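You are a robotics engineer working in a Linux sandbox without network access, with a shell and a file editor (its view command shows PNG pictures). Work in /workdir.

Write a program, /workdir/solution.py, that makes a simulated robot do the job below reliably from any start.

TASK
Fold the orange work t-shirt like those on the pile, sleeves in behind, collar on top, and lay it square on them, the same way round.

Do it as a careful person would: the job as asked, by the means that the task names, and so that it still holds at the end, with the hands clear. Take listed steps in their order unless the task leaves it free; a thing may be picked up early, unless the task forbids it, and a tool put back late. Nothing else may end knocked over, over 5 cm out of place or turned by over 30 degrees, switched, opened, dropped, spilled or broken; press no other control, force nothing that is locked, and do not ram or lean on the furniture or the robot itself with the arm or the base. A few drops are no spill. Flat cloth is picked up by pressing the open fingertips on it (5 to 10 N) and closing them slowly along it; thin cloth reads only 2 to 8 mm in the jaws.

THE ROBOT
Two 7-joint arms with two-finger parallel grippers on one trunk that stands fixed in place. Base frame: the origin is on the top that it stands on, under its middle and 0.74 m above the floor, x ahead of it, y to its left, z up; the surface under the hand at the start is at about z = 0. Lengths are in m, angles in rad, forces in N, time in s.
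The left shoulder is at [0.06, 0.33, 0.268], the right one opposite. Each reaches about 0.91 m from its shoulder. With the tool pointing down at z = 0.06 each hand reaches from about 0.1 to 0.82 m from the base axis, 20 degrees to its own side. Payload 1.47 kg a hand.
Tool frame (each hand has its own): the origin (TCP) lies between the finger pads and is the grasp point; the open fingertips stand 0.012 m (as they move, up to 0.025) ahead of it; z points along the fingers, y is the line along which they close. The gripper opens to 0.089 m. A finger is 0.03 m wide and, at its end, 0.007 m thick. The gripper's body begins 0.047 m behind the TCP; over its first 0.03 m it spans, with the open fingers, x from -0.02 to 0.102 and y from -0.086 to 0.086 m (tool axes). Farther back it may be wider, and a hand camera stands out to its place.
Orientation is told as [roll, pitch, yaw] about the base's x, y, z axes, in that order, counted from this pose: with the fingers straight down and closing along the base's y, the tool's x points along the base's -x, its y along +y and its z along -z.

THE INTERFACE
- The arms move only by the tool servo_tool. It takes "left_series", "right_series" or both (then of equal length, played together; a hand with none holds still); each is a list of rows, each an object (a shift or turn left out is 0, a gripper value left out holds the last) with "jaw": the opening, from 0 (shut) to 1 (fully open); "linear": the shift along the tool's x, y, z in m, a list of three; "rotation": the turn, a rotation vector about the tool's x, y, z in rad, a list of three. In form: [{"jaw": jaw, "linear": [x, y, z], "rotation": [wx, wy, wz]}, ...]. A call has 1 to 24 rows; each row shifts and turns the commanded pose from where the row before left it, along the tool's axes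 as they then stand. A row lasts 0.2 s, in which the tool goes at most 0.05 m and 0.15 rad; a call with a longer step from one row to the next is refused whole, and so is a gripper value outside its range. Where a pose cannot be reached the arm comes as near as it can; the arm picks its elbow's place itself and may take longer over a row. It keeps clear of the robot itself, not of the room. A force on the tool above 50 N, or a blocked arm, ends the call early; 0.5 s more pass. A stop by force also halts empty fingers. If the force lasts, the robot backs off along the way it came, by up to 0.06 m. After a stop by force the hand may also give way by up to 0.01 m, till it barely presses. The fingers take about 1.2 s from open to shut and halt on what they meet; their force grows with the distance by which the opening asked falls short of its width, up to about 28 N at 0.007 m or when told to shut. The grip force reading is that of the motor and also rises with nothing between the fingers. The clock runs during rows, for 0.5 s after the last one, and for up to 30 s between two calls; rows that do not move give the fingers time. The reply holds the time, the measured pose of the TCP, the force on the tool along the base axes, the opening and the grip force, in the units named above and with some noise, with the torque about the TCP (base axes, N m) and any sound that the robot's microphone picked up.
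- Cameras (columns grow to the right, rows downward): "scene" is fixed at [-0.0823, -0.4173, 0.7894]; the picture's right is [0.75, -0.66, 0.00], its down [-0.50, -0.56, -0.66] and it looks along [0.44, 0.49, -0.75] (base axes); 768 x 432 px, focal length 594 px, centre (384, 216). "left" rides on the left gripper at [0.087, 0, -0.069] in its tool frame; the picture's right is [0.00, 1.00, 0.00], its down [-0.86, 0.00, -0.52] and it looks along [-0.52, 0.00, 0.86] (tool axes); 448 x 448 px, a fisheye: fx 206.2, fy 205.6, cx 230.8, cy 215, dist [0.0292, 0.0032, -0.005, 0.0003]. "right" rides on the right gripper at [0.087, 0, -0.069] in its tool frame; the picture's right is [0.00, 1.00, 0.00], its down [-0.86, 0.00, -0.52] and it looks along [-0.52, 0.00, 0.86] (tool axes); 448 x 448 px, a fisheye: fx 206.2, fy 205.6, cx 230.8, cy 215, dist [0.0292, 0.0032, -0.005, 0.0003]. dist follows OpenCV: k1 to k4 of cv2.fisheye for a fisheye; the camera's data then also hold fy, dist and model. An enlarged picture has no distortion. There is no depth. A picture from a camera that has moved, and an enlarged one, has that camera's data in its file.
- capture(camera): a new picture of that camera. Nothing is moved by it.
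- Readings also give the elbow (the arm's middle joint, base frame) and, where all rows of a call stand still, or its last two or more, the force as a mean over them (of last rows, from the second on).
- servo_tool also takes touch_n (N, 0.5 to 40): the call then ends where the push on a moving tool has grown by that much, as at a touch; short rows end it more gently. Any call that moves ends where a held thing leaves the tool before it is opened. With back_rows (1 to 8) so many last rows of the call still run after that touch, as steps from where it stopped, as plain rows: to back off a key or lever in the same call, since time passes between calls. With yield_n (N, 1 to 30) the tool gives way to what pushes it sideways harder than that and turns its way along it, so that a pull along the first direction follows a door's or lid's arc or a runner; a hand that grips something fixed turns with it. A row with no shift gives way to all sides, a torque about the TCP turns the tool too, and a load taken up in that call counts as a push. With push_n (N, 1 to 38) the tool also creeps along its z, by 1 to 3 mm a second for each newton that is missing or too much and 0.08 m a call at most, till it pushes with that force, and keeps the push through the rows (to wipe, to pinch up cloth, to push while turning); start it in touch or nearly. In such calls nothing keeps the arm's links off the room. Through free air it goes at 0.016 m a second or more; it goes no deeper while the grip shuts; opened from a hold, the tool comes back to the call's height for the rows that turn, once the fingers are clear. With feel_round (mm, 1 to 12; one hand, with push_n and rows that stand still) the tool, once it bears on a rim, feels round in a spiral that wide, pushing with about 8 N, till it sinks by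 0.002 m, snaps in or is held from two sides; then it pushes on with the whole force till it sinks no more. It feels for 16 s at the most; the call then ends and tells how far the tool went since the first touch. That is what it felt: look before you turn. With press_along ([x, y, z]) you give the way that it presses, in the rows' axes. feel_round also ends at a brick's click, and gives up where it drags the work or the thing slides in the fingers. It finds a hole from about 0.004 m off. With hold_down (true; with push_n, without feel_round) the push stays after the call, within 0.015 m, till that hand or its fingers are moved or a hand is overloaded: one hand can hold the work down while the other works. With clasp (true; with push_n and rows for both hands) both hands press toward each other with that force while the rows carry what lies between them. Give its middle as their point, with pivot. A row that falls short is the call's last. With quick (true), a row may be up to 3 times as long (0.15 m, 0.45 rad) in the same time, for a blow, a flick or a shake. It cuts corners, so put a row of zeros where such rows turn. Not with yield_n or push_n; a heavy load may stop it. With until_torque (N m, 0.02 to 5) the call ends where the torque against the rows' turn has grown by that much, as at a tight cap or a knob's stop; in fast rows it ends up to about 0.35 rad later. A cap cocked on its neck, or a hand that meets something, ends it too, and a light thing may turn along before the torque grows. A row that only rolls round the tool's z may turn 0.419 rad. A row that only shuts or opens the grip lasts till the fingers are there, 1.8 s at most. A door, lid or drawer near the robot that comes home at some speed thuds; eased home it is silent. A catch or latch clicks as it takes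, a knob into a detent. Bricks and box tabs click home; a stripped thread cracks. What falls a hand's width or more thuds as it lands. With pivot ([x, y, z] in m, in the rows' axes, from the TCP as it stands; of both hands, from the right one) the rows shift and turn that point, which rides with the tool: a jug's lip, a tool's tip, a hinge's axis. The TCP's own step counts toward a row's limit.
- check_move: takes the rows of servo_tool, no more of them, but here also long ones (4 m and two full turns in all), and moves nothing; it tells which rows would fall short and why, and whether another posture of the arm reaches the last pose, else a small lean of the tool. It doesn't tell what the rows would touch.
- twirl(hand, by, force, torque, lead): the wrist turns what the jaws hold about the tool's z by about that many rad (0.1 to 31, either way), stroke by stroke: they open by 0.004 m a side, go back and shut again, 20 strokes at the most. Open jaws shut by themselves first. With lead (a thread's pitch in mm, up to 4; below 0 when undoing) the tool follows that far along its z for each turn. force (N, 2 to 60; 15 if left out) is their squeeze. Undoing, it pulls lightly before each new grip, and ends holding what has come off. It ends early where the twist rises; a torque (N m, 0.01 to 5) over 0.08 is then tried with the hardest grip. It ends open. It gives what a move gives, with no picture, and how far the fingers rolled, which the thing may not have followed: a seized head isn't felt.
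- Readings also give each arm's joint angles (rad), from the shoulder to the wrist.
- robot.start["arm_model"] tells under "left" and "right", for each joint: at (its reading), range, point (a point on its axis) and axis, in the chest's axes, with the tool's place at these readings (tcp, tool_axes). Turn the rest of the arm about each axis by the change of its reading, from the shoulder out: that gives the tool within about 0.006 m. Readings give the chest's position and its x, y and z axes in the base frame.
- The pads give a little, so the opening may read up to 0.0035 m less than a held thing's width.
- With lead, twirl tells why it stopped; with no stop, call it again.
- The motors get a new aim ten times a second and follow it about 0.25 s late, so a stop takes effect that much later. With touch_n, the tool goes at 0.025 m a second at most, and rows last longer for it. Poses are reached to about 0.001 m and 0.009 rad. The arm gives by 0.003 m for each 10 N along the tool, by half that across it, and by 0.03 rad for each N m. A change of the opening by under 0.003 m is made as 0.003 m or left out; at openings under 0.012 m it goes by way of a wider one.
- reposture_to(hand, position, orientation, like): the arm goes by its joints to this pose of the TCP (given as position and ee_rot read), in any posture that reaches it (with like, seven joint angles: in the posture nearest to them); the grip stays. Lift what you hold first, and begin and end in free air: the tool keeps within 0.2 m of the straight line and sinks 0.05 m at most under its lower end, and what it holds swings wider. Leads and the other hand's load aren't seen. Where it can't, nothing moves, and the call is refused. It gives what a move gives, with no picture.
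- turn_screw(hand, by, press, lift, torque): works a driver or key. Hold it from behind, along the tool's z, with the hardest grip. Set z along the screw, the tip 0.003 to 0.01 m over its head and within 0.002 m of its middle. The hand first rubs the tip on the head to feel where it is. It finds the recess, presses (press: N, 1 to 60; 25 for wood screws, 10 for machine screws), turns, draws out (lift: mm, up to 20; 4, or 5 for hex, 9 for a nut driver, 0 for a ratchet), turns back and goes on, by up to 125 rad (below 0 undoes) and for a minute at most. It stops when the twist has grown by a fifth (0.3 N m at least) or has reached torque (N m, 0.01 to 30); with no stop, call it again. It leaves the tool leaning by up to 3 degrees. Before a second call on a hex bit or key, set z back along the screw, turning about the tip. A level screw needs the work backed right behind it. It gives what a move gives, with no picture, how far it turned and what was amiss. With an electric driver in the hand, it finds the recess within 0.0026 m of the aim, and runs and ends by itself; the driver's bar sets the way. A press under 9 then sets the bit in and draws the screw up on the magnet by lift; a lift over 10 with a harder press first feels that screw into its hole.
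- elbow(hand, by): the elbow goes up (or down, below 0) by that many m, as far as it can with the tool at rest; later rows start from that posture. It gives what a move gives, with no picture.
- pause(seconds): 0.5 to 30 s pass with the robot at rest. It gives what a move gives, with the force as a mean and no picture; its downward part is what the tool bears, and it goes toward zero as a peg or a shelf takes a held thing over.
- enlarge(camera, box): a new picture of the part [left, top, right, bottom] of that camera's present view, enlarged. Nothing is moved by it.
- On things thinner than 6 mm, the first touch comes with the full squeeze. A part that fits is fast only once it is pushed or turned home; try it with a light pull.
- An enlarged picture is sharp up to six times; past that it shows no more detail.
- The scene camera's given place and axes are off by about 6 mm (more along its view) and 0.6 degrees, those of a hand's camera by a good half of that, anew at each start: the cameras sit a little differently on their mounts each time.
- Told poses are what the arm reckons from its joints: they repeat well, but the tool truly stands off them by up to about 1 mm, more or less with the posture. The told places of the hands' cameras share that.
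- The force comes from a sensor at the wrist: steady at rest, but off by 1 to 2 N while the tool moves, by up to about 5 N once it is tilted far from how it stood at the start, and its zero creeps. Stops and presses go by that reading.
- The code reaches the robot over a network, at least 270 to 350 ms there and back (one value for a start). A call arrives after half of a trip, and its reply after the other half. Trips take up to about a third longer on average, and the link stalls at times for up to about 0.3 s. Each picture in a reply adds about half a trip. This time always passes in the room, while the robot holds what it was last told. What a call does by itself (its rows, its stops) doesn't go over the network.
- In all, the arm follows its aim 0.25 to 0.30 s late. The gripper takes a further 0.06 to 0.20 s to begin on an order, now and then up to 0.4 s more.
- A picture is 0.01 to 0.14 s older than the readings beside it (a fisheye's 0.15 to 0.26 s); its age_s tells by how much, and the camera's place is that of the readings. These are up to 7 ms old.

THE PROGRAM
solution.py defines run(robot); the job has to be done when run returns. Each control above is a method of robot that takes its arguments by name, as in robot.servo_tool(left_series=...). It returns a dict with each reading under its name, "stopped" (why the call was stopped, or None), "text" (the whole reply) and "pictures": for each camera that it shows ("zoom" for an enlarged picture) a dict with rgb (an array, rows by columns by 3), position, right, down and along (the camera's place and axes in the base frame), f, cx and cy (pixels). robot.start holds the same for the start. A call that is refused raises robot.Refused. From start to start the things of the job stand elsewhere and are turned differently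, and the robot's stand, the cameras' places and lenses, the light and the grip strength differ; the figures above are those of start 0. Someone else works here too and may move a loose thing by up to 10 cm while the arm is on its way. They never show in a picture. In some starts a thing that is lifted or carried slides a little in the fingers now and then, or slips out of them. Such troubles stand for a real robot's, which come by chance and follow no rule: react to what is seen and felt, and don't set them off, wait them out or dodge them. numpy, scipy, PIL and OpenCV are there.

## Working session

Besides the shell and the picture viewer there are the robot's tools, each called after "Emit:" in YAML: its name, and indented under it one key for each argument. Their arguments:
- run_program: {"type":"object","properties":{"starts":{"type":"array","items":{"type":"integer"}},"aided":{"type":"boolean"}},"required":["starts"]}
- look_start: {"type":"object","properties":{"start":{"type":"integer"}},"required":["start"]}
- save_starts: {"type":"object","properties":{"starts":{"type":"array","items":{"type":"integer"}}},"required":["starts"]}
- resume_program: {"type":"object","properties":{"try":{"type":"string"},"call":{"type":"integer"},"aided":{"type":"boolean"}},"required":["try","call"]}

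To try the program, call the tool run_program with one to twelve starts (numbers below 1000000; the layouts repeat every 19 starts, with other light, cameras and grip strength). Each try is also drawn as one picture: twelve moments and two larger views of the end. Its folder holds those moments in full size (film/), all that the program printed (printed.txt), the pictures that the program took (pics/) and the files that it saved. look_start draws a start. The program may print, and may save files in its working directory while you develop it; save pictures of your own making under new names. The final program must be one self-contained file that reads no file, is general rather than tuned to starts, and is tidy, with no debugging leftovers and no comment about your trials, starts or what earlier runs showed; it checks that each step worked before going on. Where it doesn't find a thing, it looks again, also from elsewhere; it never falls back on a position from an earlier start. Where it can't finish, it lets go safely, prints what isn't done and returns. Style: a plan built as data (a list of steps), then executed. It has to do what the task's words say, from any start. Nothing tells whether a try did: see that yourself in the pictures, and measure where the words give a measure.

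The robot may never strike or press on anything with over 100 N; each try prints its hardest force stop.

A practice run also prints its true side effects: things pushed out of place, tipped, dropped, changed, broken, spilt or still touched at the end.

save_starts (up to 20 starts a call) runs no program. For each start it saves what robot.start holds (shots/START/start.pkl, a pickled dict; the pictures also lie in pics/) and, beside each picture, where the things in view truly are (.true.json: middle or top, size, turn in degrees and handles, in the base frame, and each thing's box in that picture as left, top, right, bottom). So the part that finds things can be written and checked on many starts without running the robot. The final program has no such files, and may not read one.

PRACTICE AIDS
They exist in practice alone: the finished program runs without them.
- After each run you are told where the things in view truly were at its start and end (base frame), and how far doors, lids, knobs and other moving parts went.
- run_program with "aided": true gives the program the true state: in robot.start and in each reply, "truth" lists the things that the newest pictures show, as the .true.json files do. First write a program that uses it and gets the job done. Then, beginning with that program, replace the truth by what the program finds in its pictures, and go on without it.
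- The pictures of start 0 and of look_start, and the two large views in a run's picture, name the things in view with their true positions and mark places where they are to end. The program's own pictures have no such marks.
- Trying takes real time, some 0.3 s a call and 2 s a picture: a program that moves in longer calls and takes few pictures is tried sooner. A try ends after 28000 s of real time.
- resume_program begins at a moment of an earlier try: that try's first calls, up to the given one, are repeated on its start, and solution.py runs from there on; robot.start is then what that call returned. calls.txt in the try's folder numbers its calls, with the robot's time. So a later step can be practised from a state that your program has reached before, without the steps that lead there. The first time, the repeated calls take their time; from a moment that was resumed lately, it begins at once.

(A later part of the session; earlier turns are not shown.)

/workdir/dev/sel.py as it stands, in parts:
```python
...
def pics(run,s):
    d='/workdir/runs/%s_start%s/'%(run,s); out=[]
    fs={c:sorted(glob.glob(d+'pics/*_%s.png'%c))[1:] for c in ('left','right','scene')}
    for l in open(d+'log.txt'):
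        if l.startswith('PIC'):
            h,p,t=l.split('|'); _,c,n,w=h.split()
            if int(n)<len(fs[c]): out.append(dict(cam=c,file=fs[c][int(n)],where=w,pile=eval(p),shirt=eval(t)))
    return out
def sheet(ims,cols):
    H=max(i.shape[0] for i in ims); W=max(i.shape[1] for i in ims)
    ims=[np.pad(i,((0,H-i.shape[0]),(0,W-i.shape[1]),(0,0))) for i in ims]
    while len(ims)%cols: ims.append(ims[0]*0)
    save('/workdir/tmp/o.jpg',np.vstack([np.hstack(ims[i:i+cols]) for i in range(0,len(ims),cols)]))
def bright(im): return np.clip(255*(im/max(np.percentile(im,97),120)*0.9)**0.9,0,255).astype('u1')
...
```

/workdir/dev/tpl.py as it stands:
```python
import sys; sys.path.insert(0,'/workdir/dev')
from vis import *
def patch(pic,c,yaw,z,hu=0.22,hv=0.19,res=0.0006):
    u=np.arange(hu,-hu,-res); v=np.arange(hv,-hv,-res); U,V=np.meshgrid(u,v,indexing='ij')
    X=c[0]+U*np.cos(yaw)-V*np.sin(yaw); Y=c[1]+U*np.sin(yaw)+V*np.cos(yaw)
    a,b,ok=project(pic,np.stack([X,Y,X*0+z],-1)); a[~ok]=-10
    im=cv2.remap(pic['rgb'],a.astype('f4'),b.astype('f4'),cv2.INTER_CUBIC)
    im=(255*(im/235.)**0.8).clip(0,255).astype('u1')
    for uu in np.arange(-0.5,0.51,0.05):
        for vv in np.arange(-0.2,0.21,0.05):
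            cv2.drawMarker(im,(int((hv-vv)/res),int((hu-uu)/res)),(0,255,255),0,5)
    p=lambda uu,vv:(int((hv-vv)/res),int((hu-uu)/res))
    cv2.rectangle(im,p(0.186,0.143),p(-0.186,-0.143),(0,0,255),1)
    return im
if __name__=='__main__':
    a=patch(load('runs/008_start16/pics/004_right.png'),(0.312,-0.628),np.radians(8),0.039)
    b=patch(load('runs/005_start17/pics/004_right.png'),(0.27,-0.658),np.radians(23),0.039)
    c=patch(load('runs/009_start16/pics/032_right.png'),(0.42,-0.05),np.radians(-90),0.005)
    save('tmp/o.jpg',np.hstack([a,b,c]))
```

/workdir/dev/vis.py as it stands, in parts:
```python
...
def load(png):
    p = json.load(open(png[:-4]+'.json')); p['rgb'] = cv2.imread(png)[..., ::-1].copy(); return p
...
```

View /workdir/tmp/a.jpg

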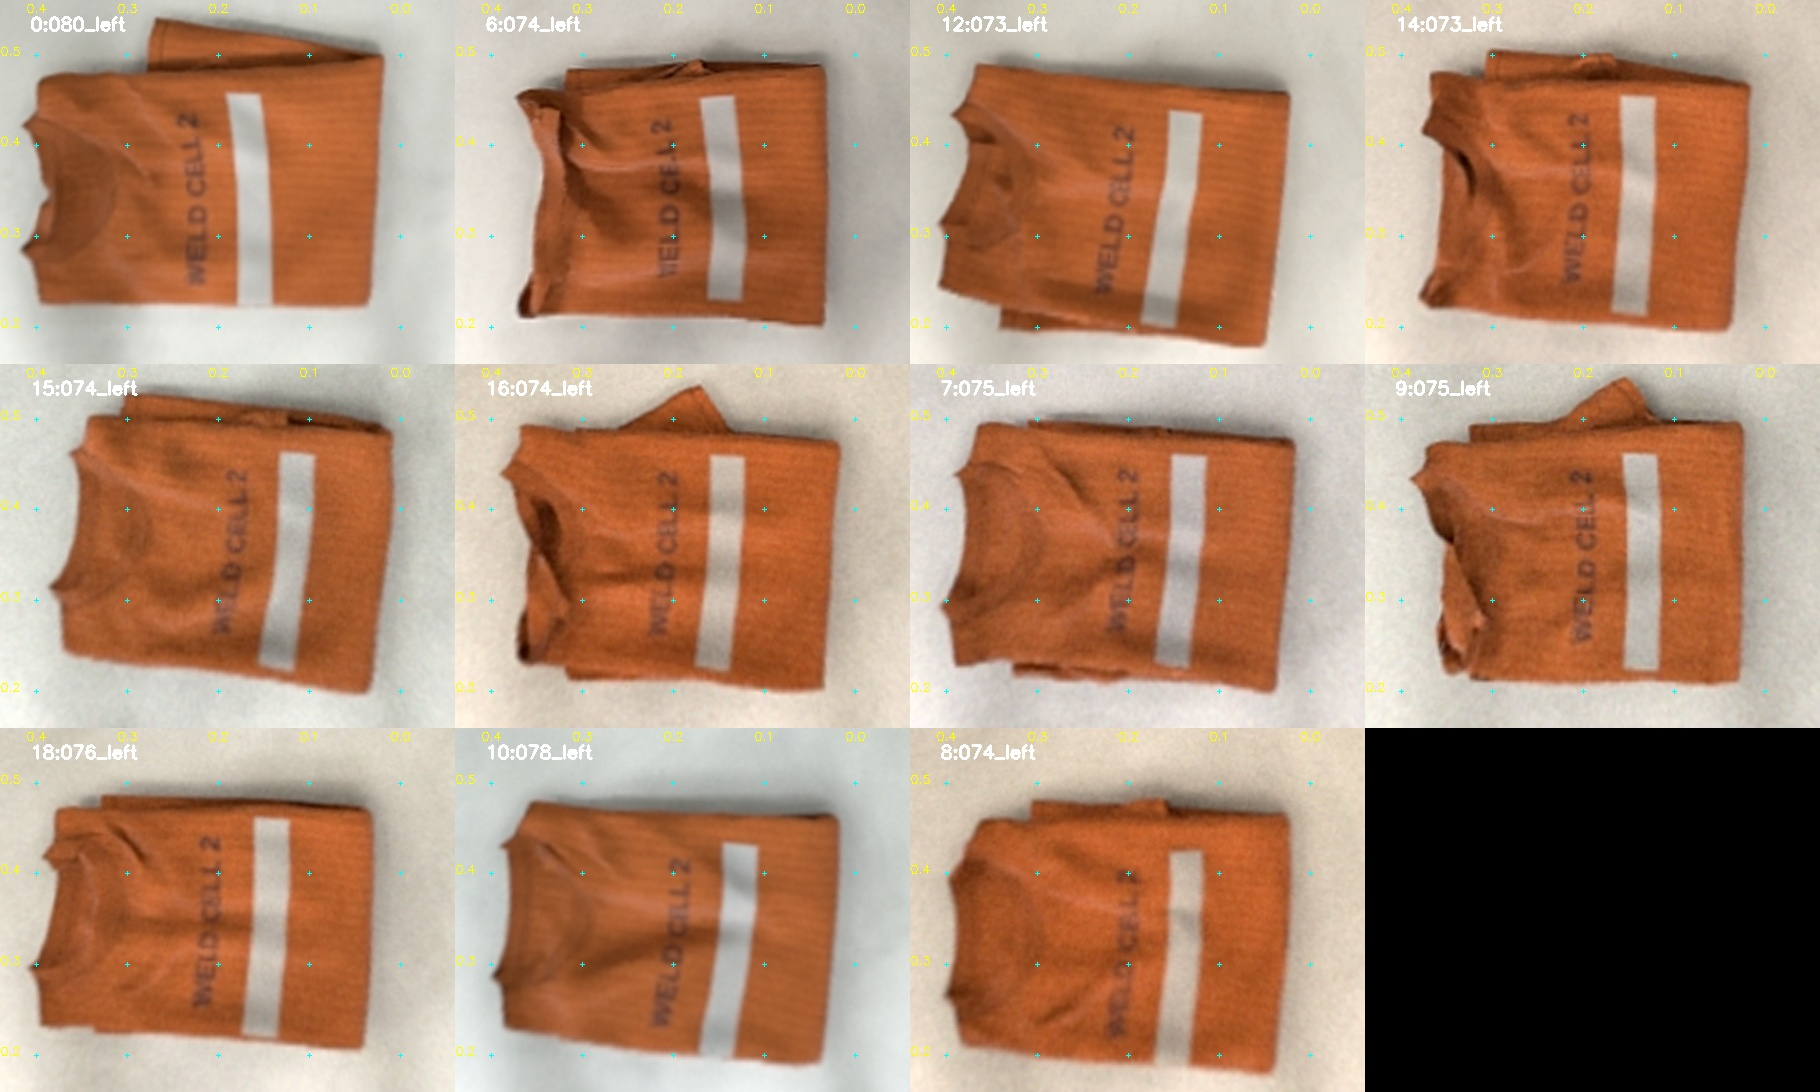

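View /workdir/tmp/b.jpg

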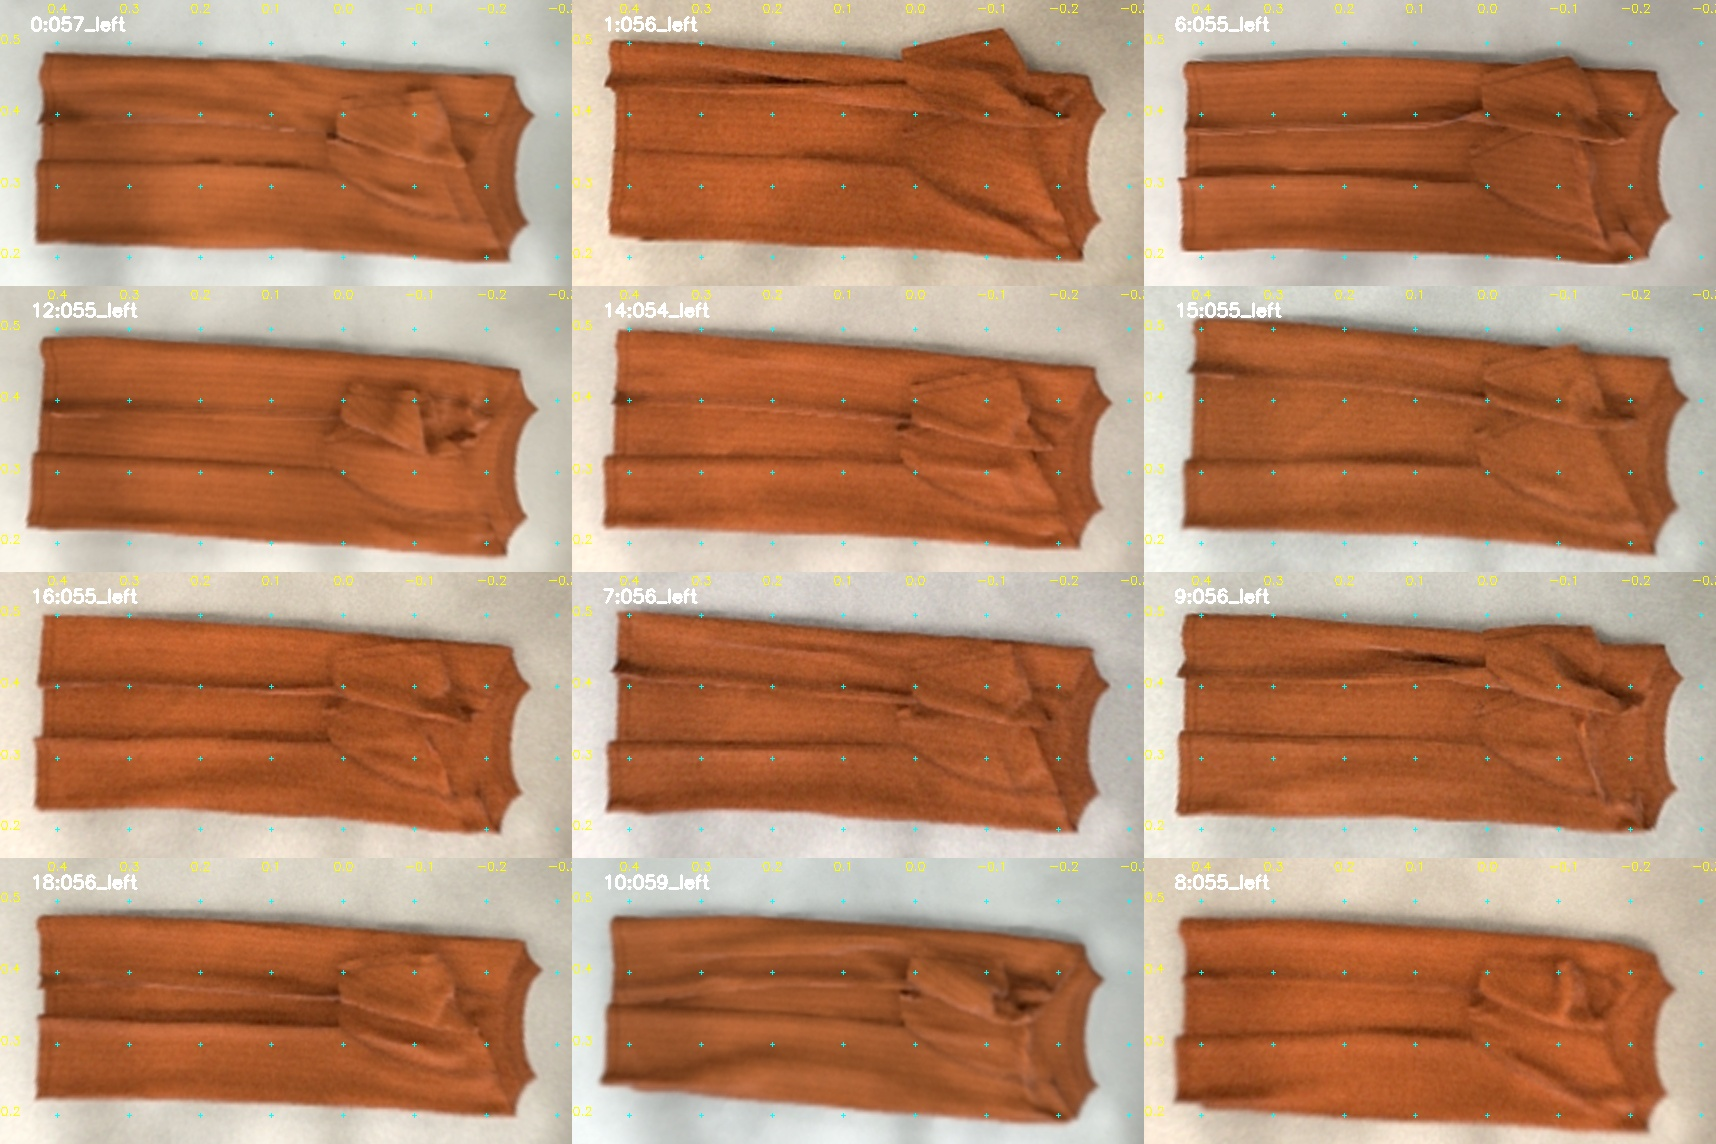

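```bash
cd /workdir; python3 dev/sel.py top:0.16,0.68,-0.32,0.48,0.0014 026 3 left 'lies_face_down:611/_run' 0 0 1 6 12 14 15 16 7 9 18 10 8 && cp tmp/o.jpg tmp/a.jpg;  python3 dev/sel.py top:0.10,0.68,-0.32,0.48,0.0014 026 3 left lies_open 0 0 1 6 12 14 15 16 7 9 18 10 8 && cp tmp/o.jpg tmp/b.jpg; for s in 0 1 6 12 14 15 16 7 9 18 10 8; do echo $s $(grep "^PINCH" runs/026_start$s/log.txt | sed -n 3,4p); done
```

```text
0 PINCH {'left': ([0.498, 0.421], 'fix -0.005', [-0.395, 0.147]), 'right': ([0.507, -0.184], 'fix 0.002', [0.21, 0.12])} PINCH {'left': ([0.554, 0.386], 'fix 0.000', [-0.307, 0.165]), 'right': ([0.575, -0.141], 'fix 0.000', [0.221, 0.184])}
1 PINCH {'left': ([0.497, 0.409], 'fix -0.005', [-0.391, 0.122]), 'right': ([0.51, -0.187], 'fix 0.008', [0.205, 0.121])} PINCH {'left': ([0.539, 0.39], 'fix 0.009', [-0.314, 0.138]), 'right': ([0.522, -0.176], 'fix 0.003', [0.253, 0.146])}
6 PINCH {'left': ([0.502, 0.423], 'fix -0.005', [-0.394, 0.157]), 'right': ([0.502, -0.17], 'fix 0.004', [0.198, 0.127])} PINCH {'left': ([0.557, 0.38], 'fix -0.005', [-0.303, 0.168]), 'right': ([0.558, -0.16], 'fix -0.002', [0.238, 0.175])}
12 PINCH {'left': ([0.515, 0.422], 'fix -0.002', [-0.397, 0.141]), 'right': ([0.508, -0.191], 'fix -0.005', [0.215, 0.12])} PINCH {'left': ([0.576, 0.381], 'fix -0.001', [-0.309, 0.171]), 'right': ([0.575, -0.134], 'fix 0.000', [0.206, 0.19])}
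14 PINCH {'left': ([0.512, 0.416], 'fix 0.000', [-0.391, 0.155]), 'right': ([0.509, -0.182], 'fix 0.004', [0.207, 0.125])} PINCH {'left': ([0.569, 0.378], 'fix 0.001', [-0.303, 0.166]), 'right': ([0.574, -0.159], 'fix 0.001', [0.233, 0.18])}
15 PINCH {'left': ([0.529, 0.405], 'fix -0.005', [-0.392, 0.155]), 'right': ([0.522, -0.186], 'fix 0.012', [0.199, 0.138])} PINCH {'left': ([0.569, 0.369], 'fix 0.005', [-0.309, 0.159]), 'right': ([0.561, -0.164], 'fix 0.003', [0.225, 0.175])}
16 PINCH {'left': ([0.5, 0.415], 'fix -0.005', [-0.389, 0.143]), 'right': ([0.51, -0.174], 'fix 0.003', [0.199, 0.128])} PINCH {'left': ([0.566, 0.381], 'fix -0.000', [-0.306, 0.157]), 'right': ([0.573, -0.157], 'fix -0.005', [0.232, 0.181])}
7 PINCH {'left': ([0.513, 0.421], 'fix -0.003', [-0.399, 0.136]), 'right': ([0.512, -0.175], 'fix 0.003', [0.197, 0.123])} PINCH {'left': ([0.565, 0.377], 'fix 0.006', [-0.303, 0.158]), 'right': ([0.573, -0.166], 'fix -0.002', [0.24, 0.18])}
9 PINCH {'left': ([0.519, 0.413], 'fix 0.005', [-0.388, 0.152]), 'right': ([0.515, -0.177], 'fix 0.009', [0.201, 0.121])} PINCH {'left': ([0.555, 0.388], 'fix 0.006', [-0.316, 0.152]), 'right': ([0.545, -0.17], 'fix 0.007', [0.242, 0.16])}
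18 PINCH {'left': ([0.5, 0.421], 'fix 0.006', [-0.392, 0.139]), 'right': ([0.507, -0.187], 'fix 0.005', [0.214, 0.119])} PINCH {'left': ([0.559, 0.385], 'fix 0.001', [-0.311, 0.161]), 'right': ([0.574, -0.157], 'fix 0.001', [0.23, 0.179])}
10 PINCH {'left': ([0.498, 0.416], 'fix -0.005', [-0.394, 0.137]), 'right': ([0.508, -0.186], 'fix 0.006', [0.208, 0.122])} PINCH {'left': ([0.557, 0.385], 'fix -0.001', [-0.307, 0.164]), 'right': ([0.571, -0.128], 'fix 0.004', [0.205, 0.182])}
8 PINCH {'left': ([0.504, 0.418], 'fix -0.008', [-0.397, 0.151]), 'right': ([0.495, -0.187], 'fix -0.001', [0.208, 0.124])} PINCH {'left': ([0.569, 0.383], 'fix -0.007', [-0.307, 0.176]), 'right': ([0.581, -0.137], 'fix -0.013', [0.212, 0.204])}
```

View /workdir/tmp/a.jpg

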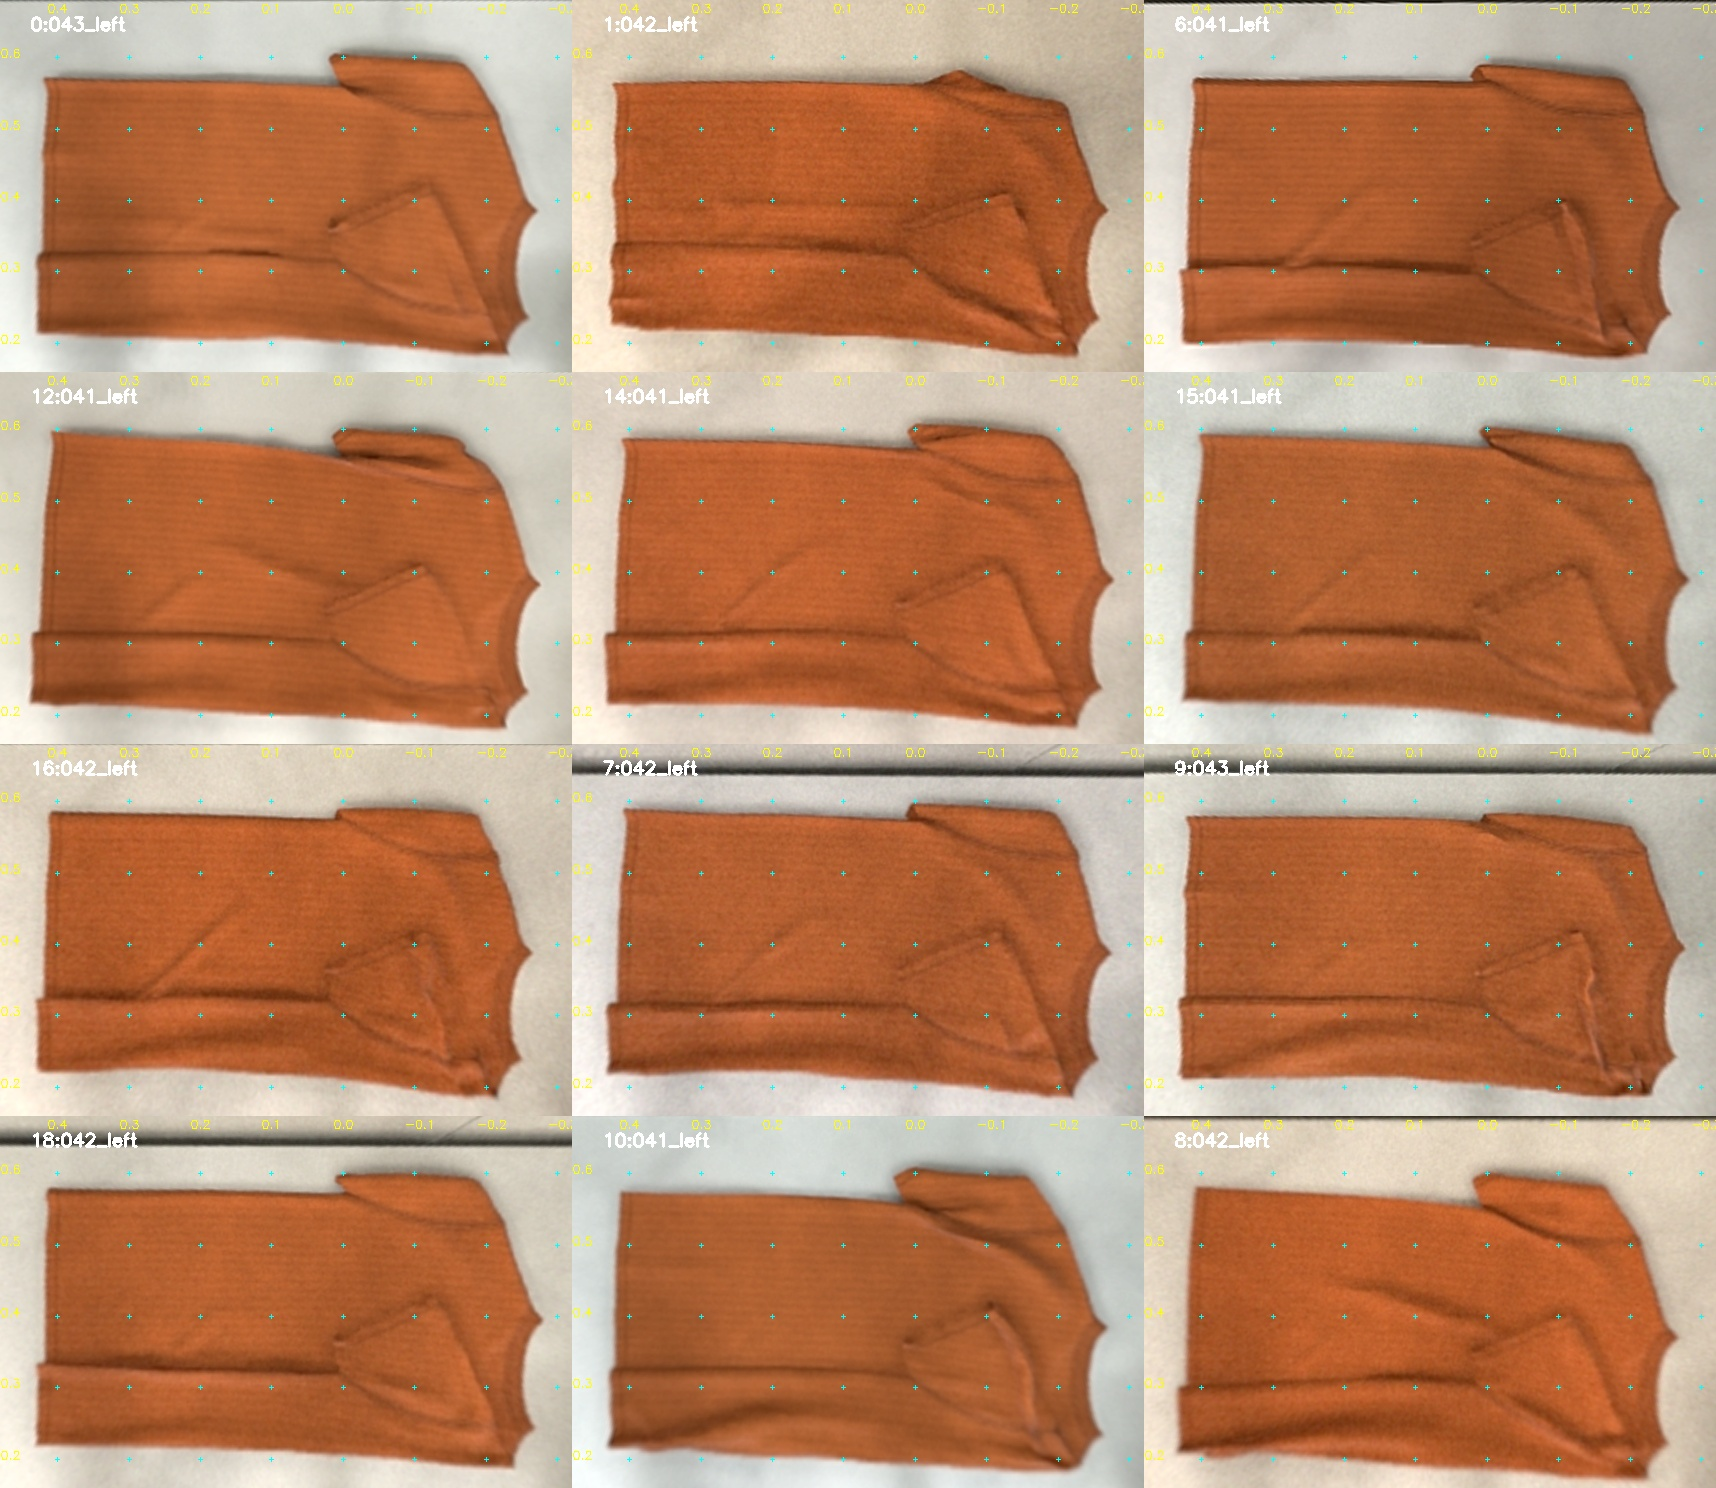

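View /workdir/tmp/b.jpg

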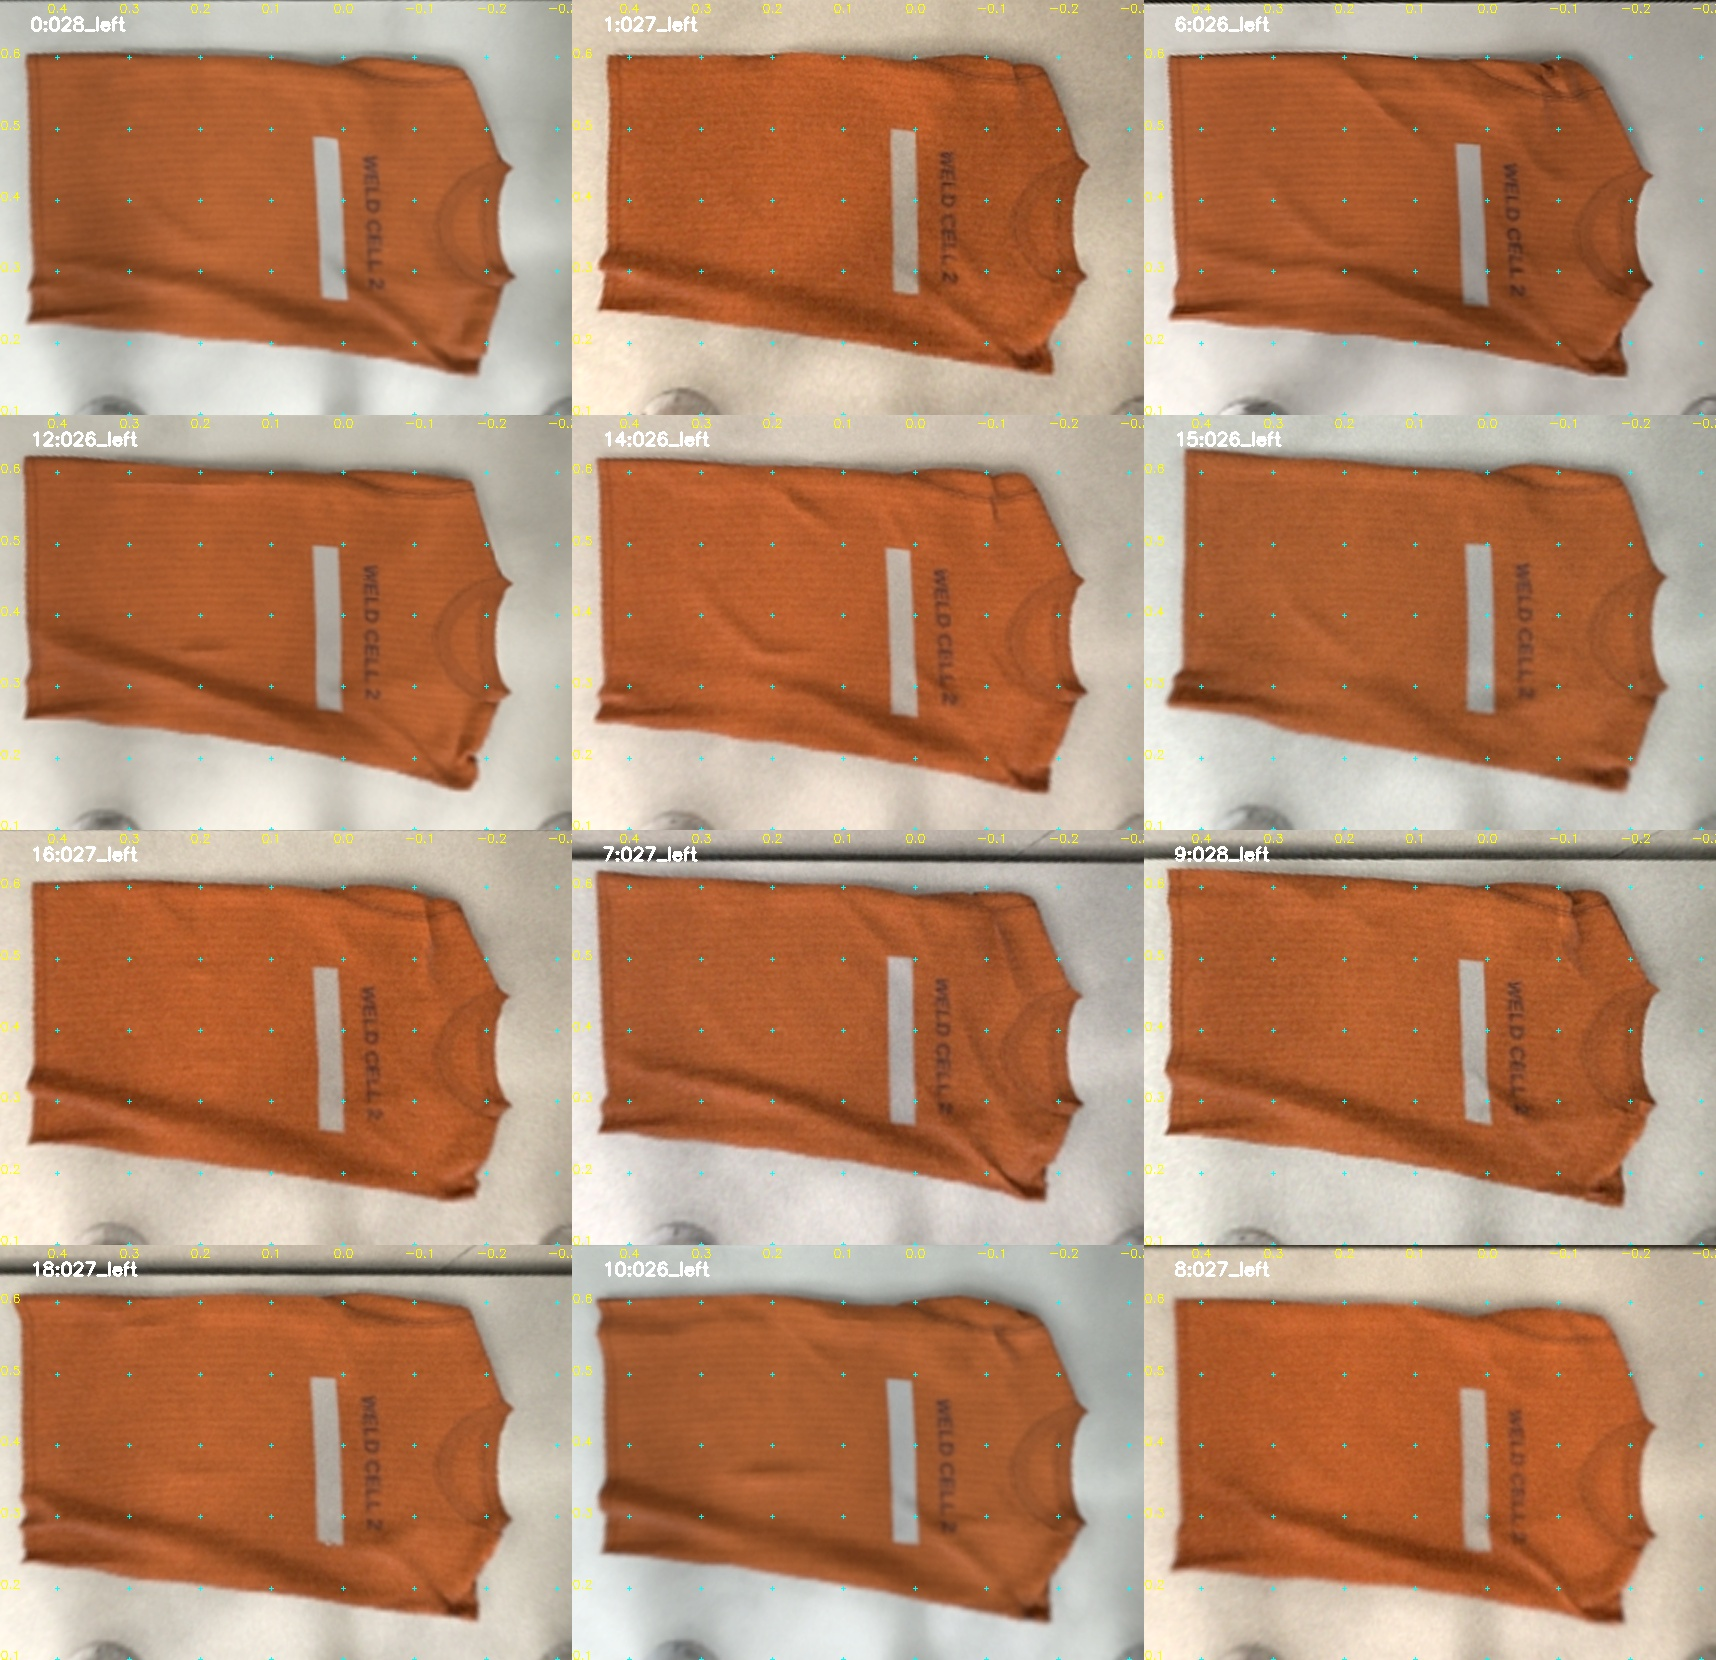

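```bash
cd /workdir; python3 - <<'E'
import sys; sys.path.insert(0,'dev')
from sel import *
ims=[]
for s in '0 6 12 15 16 9 10 8'.split():
    P=[p for p in pics('026',s) if p['cam']=='scene']
    for p in P:
        im=np.ascontiguousarray(bright(load(p['file'])['rgb'][0:330,200:660])); cv2.putText(im,s,(10,25),0,0.7,(255,255,255),2); ims.append(im)
sheet(ims,4)
E
cp tmp/o.jpg tmp/a.jpg; python3 dev/sel.py raw 026 4 left,right '_peek.*lay_on_pile' 0,1,2,3 0 12 15 8 && cp tmp/o.jpg tmp/b.jpg
```

```text
(no output)
```

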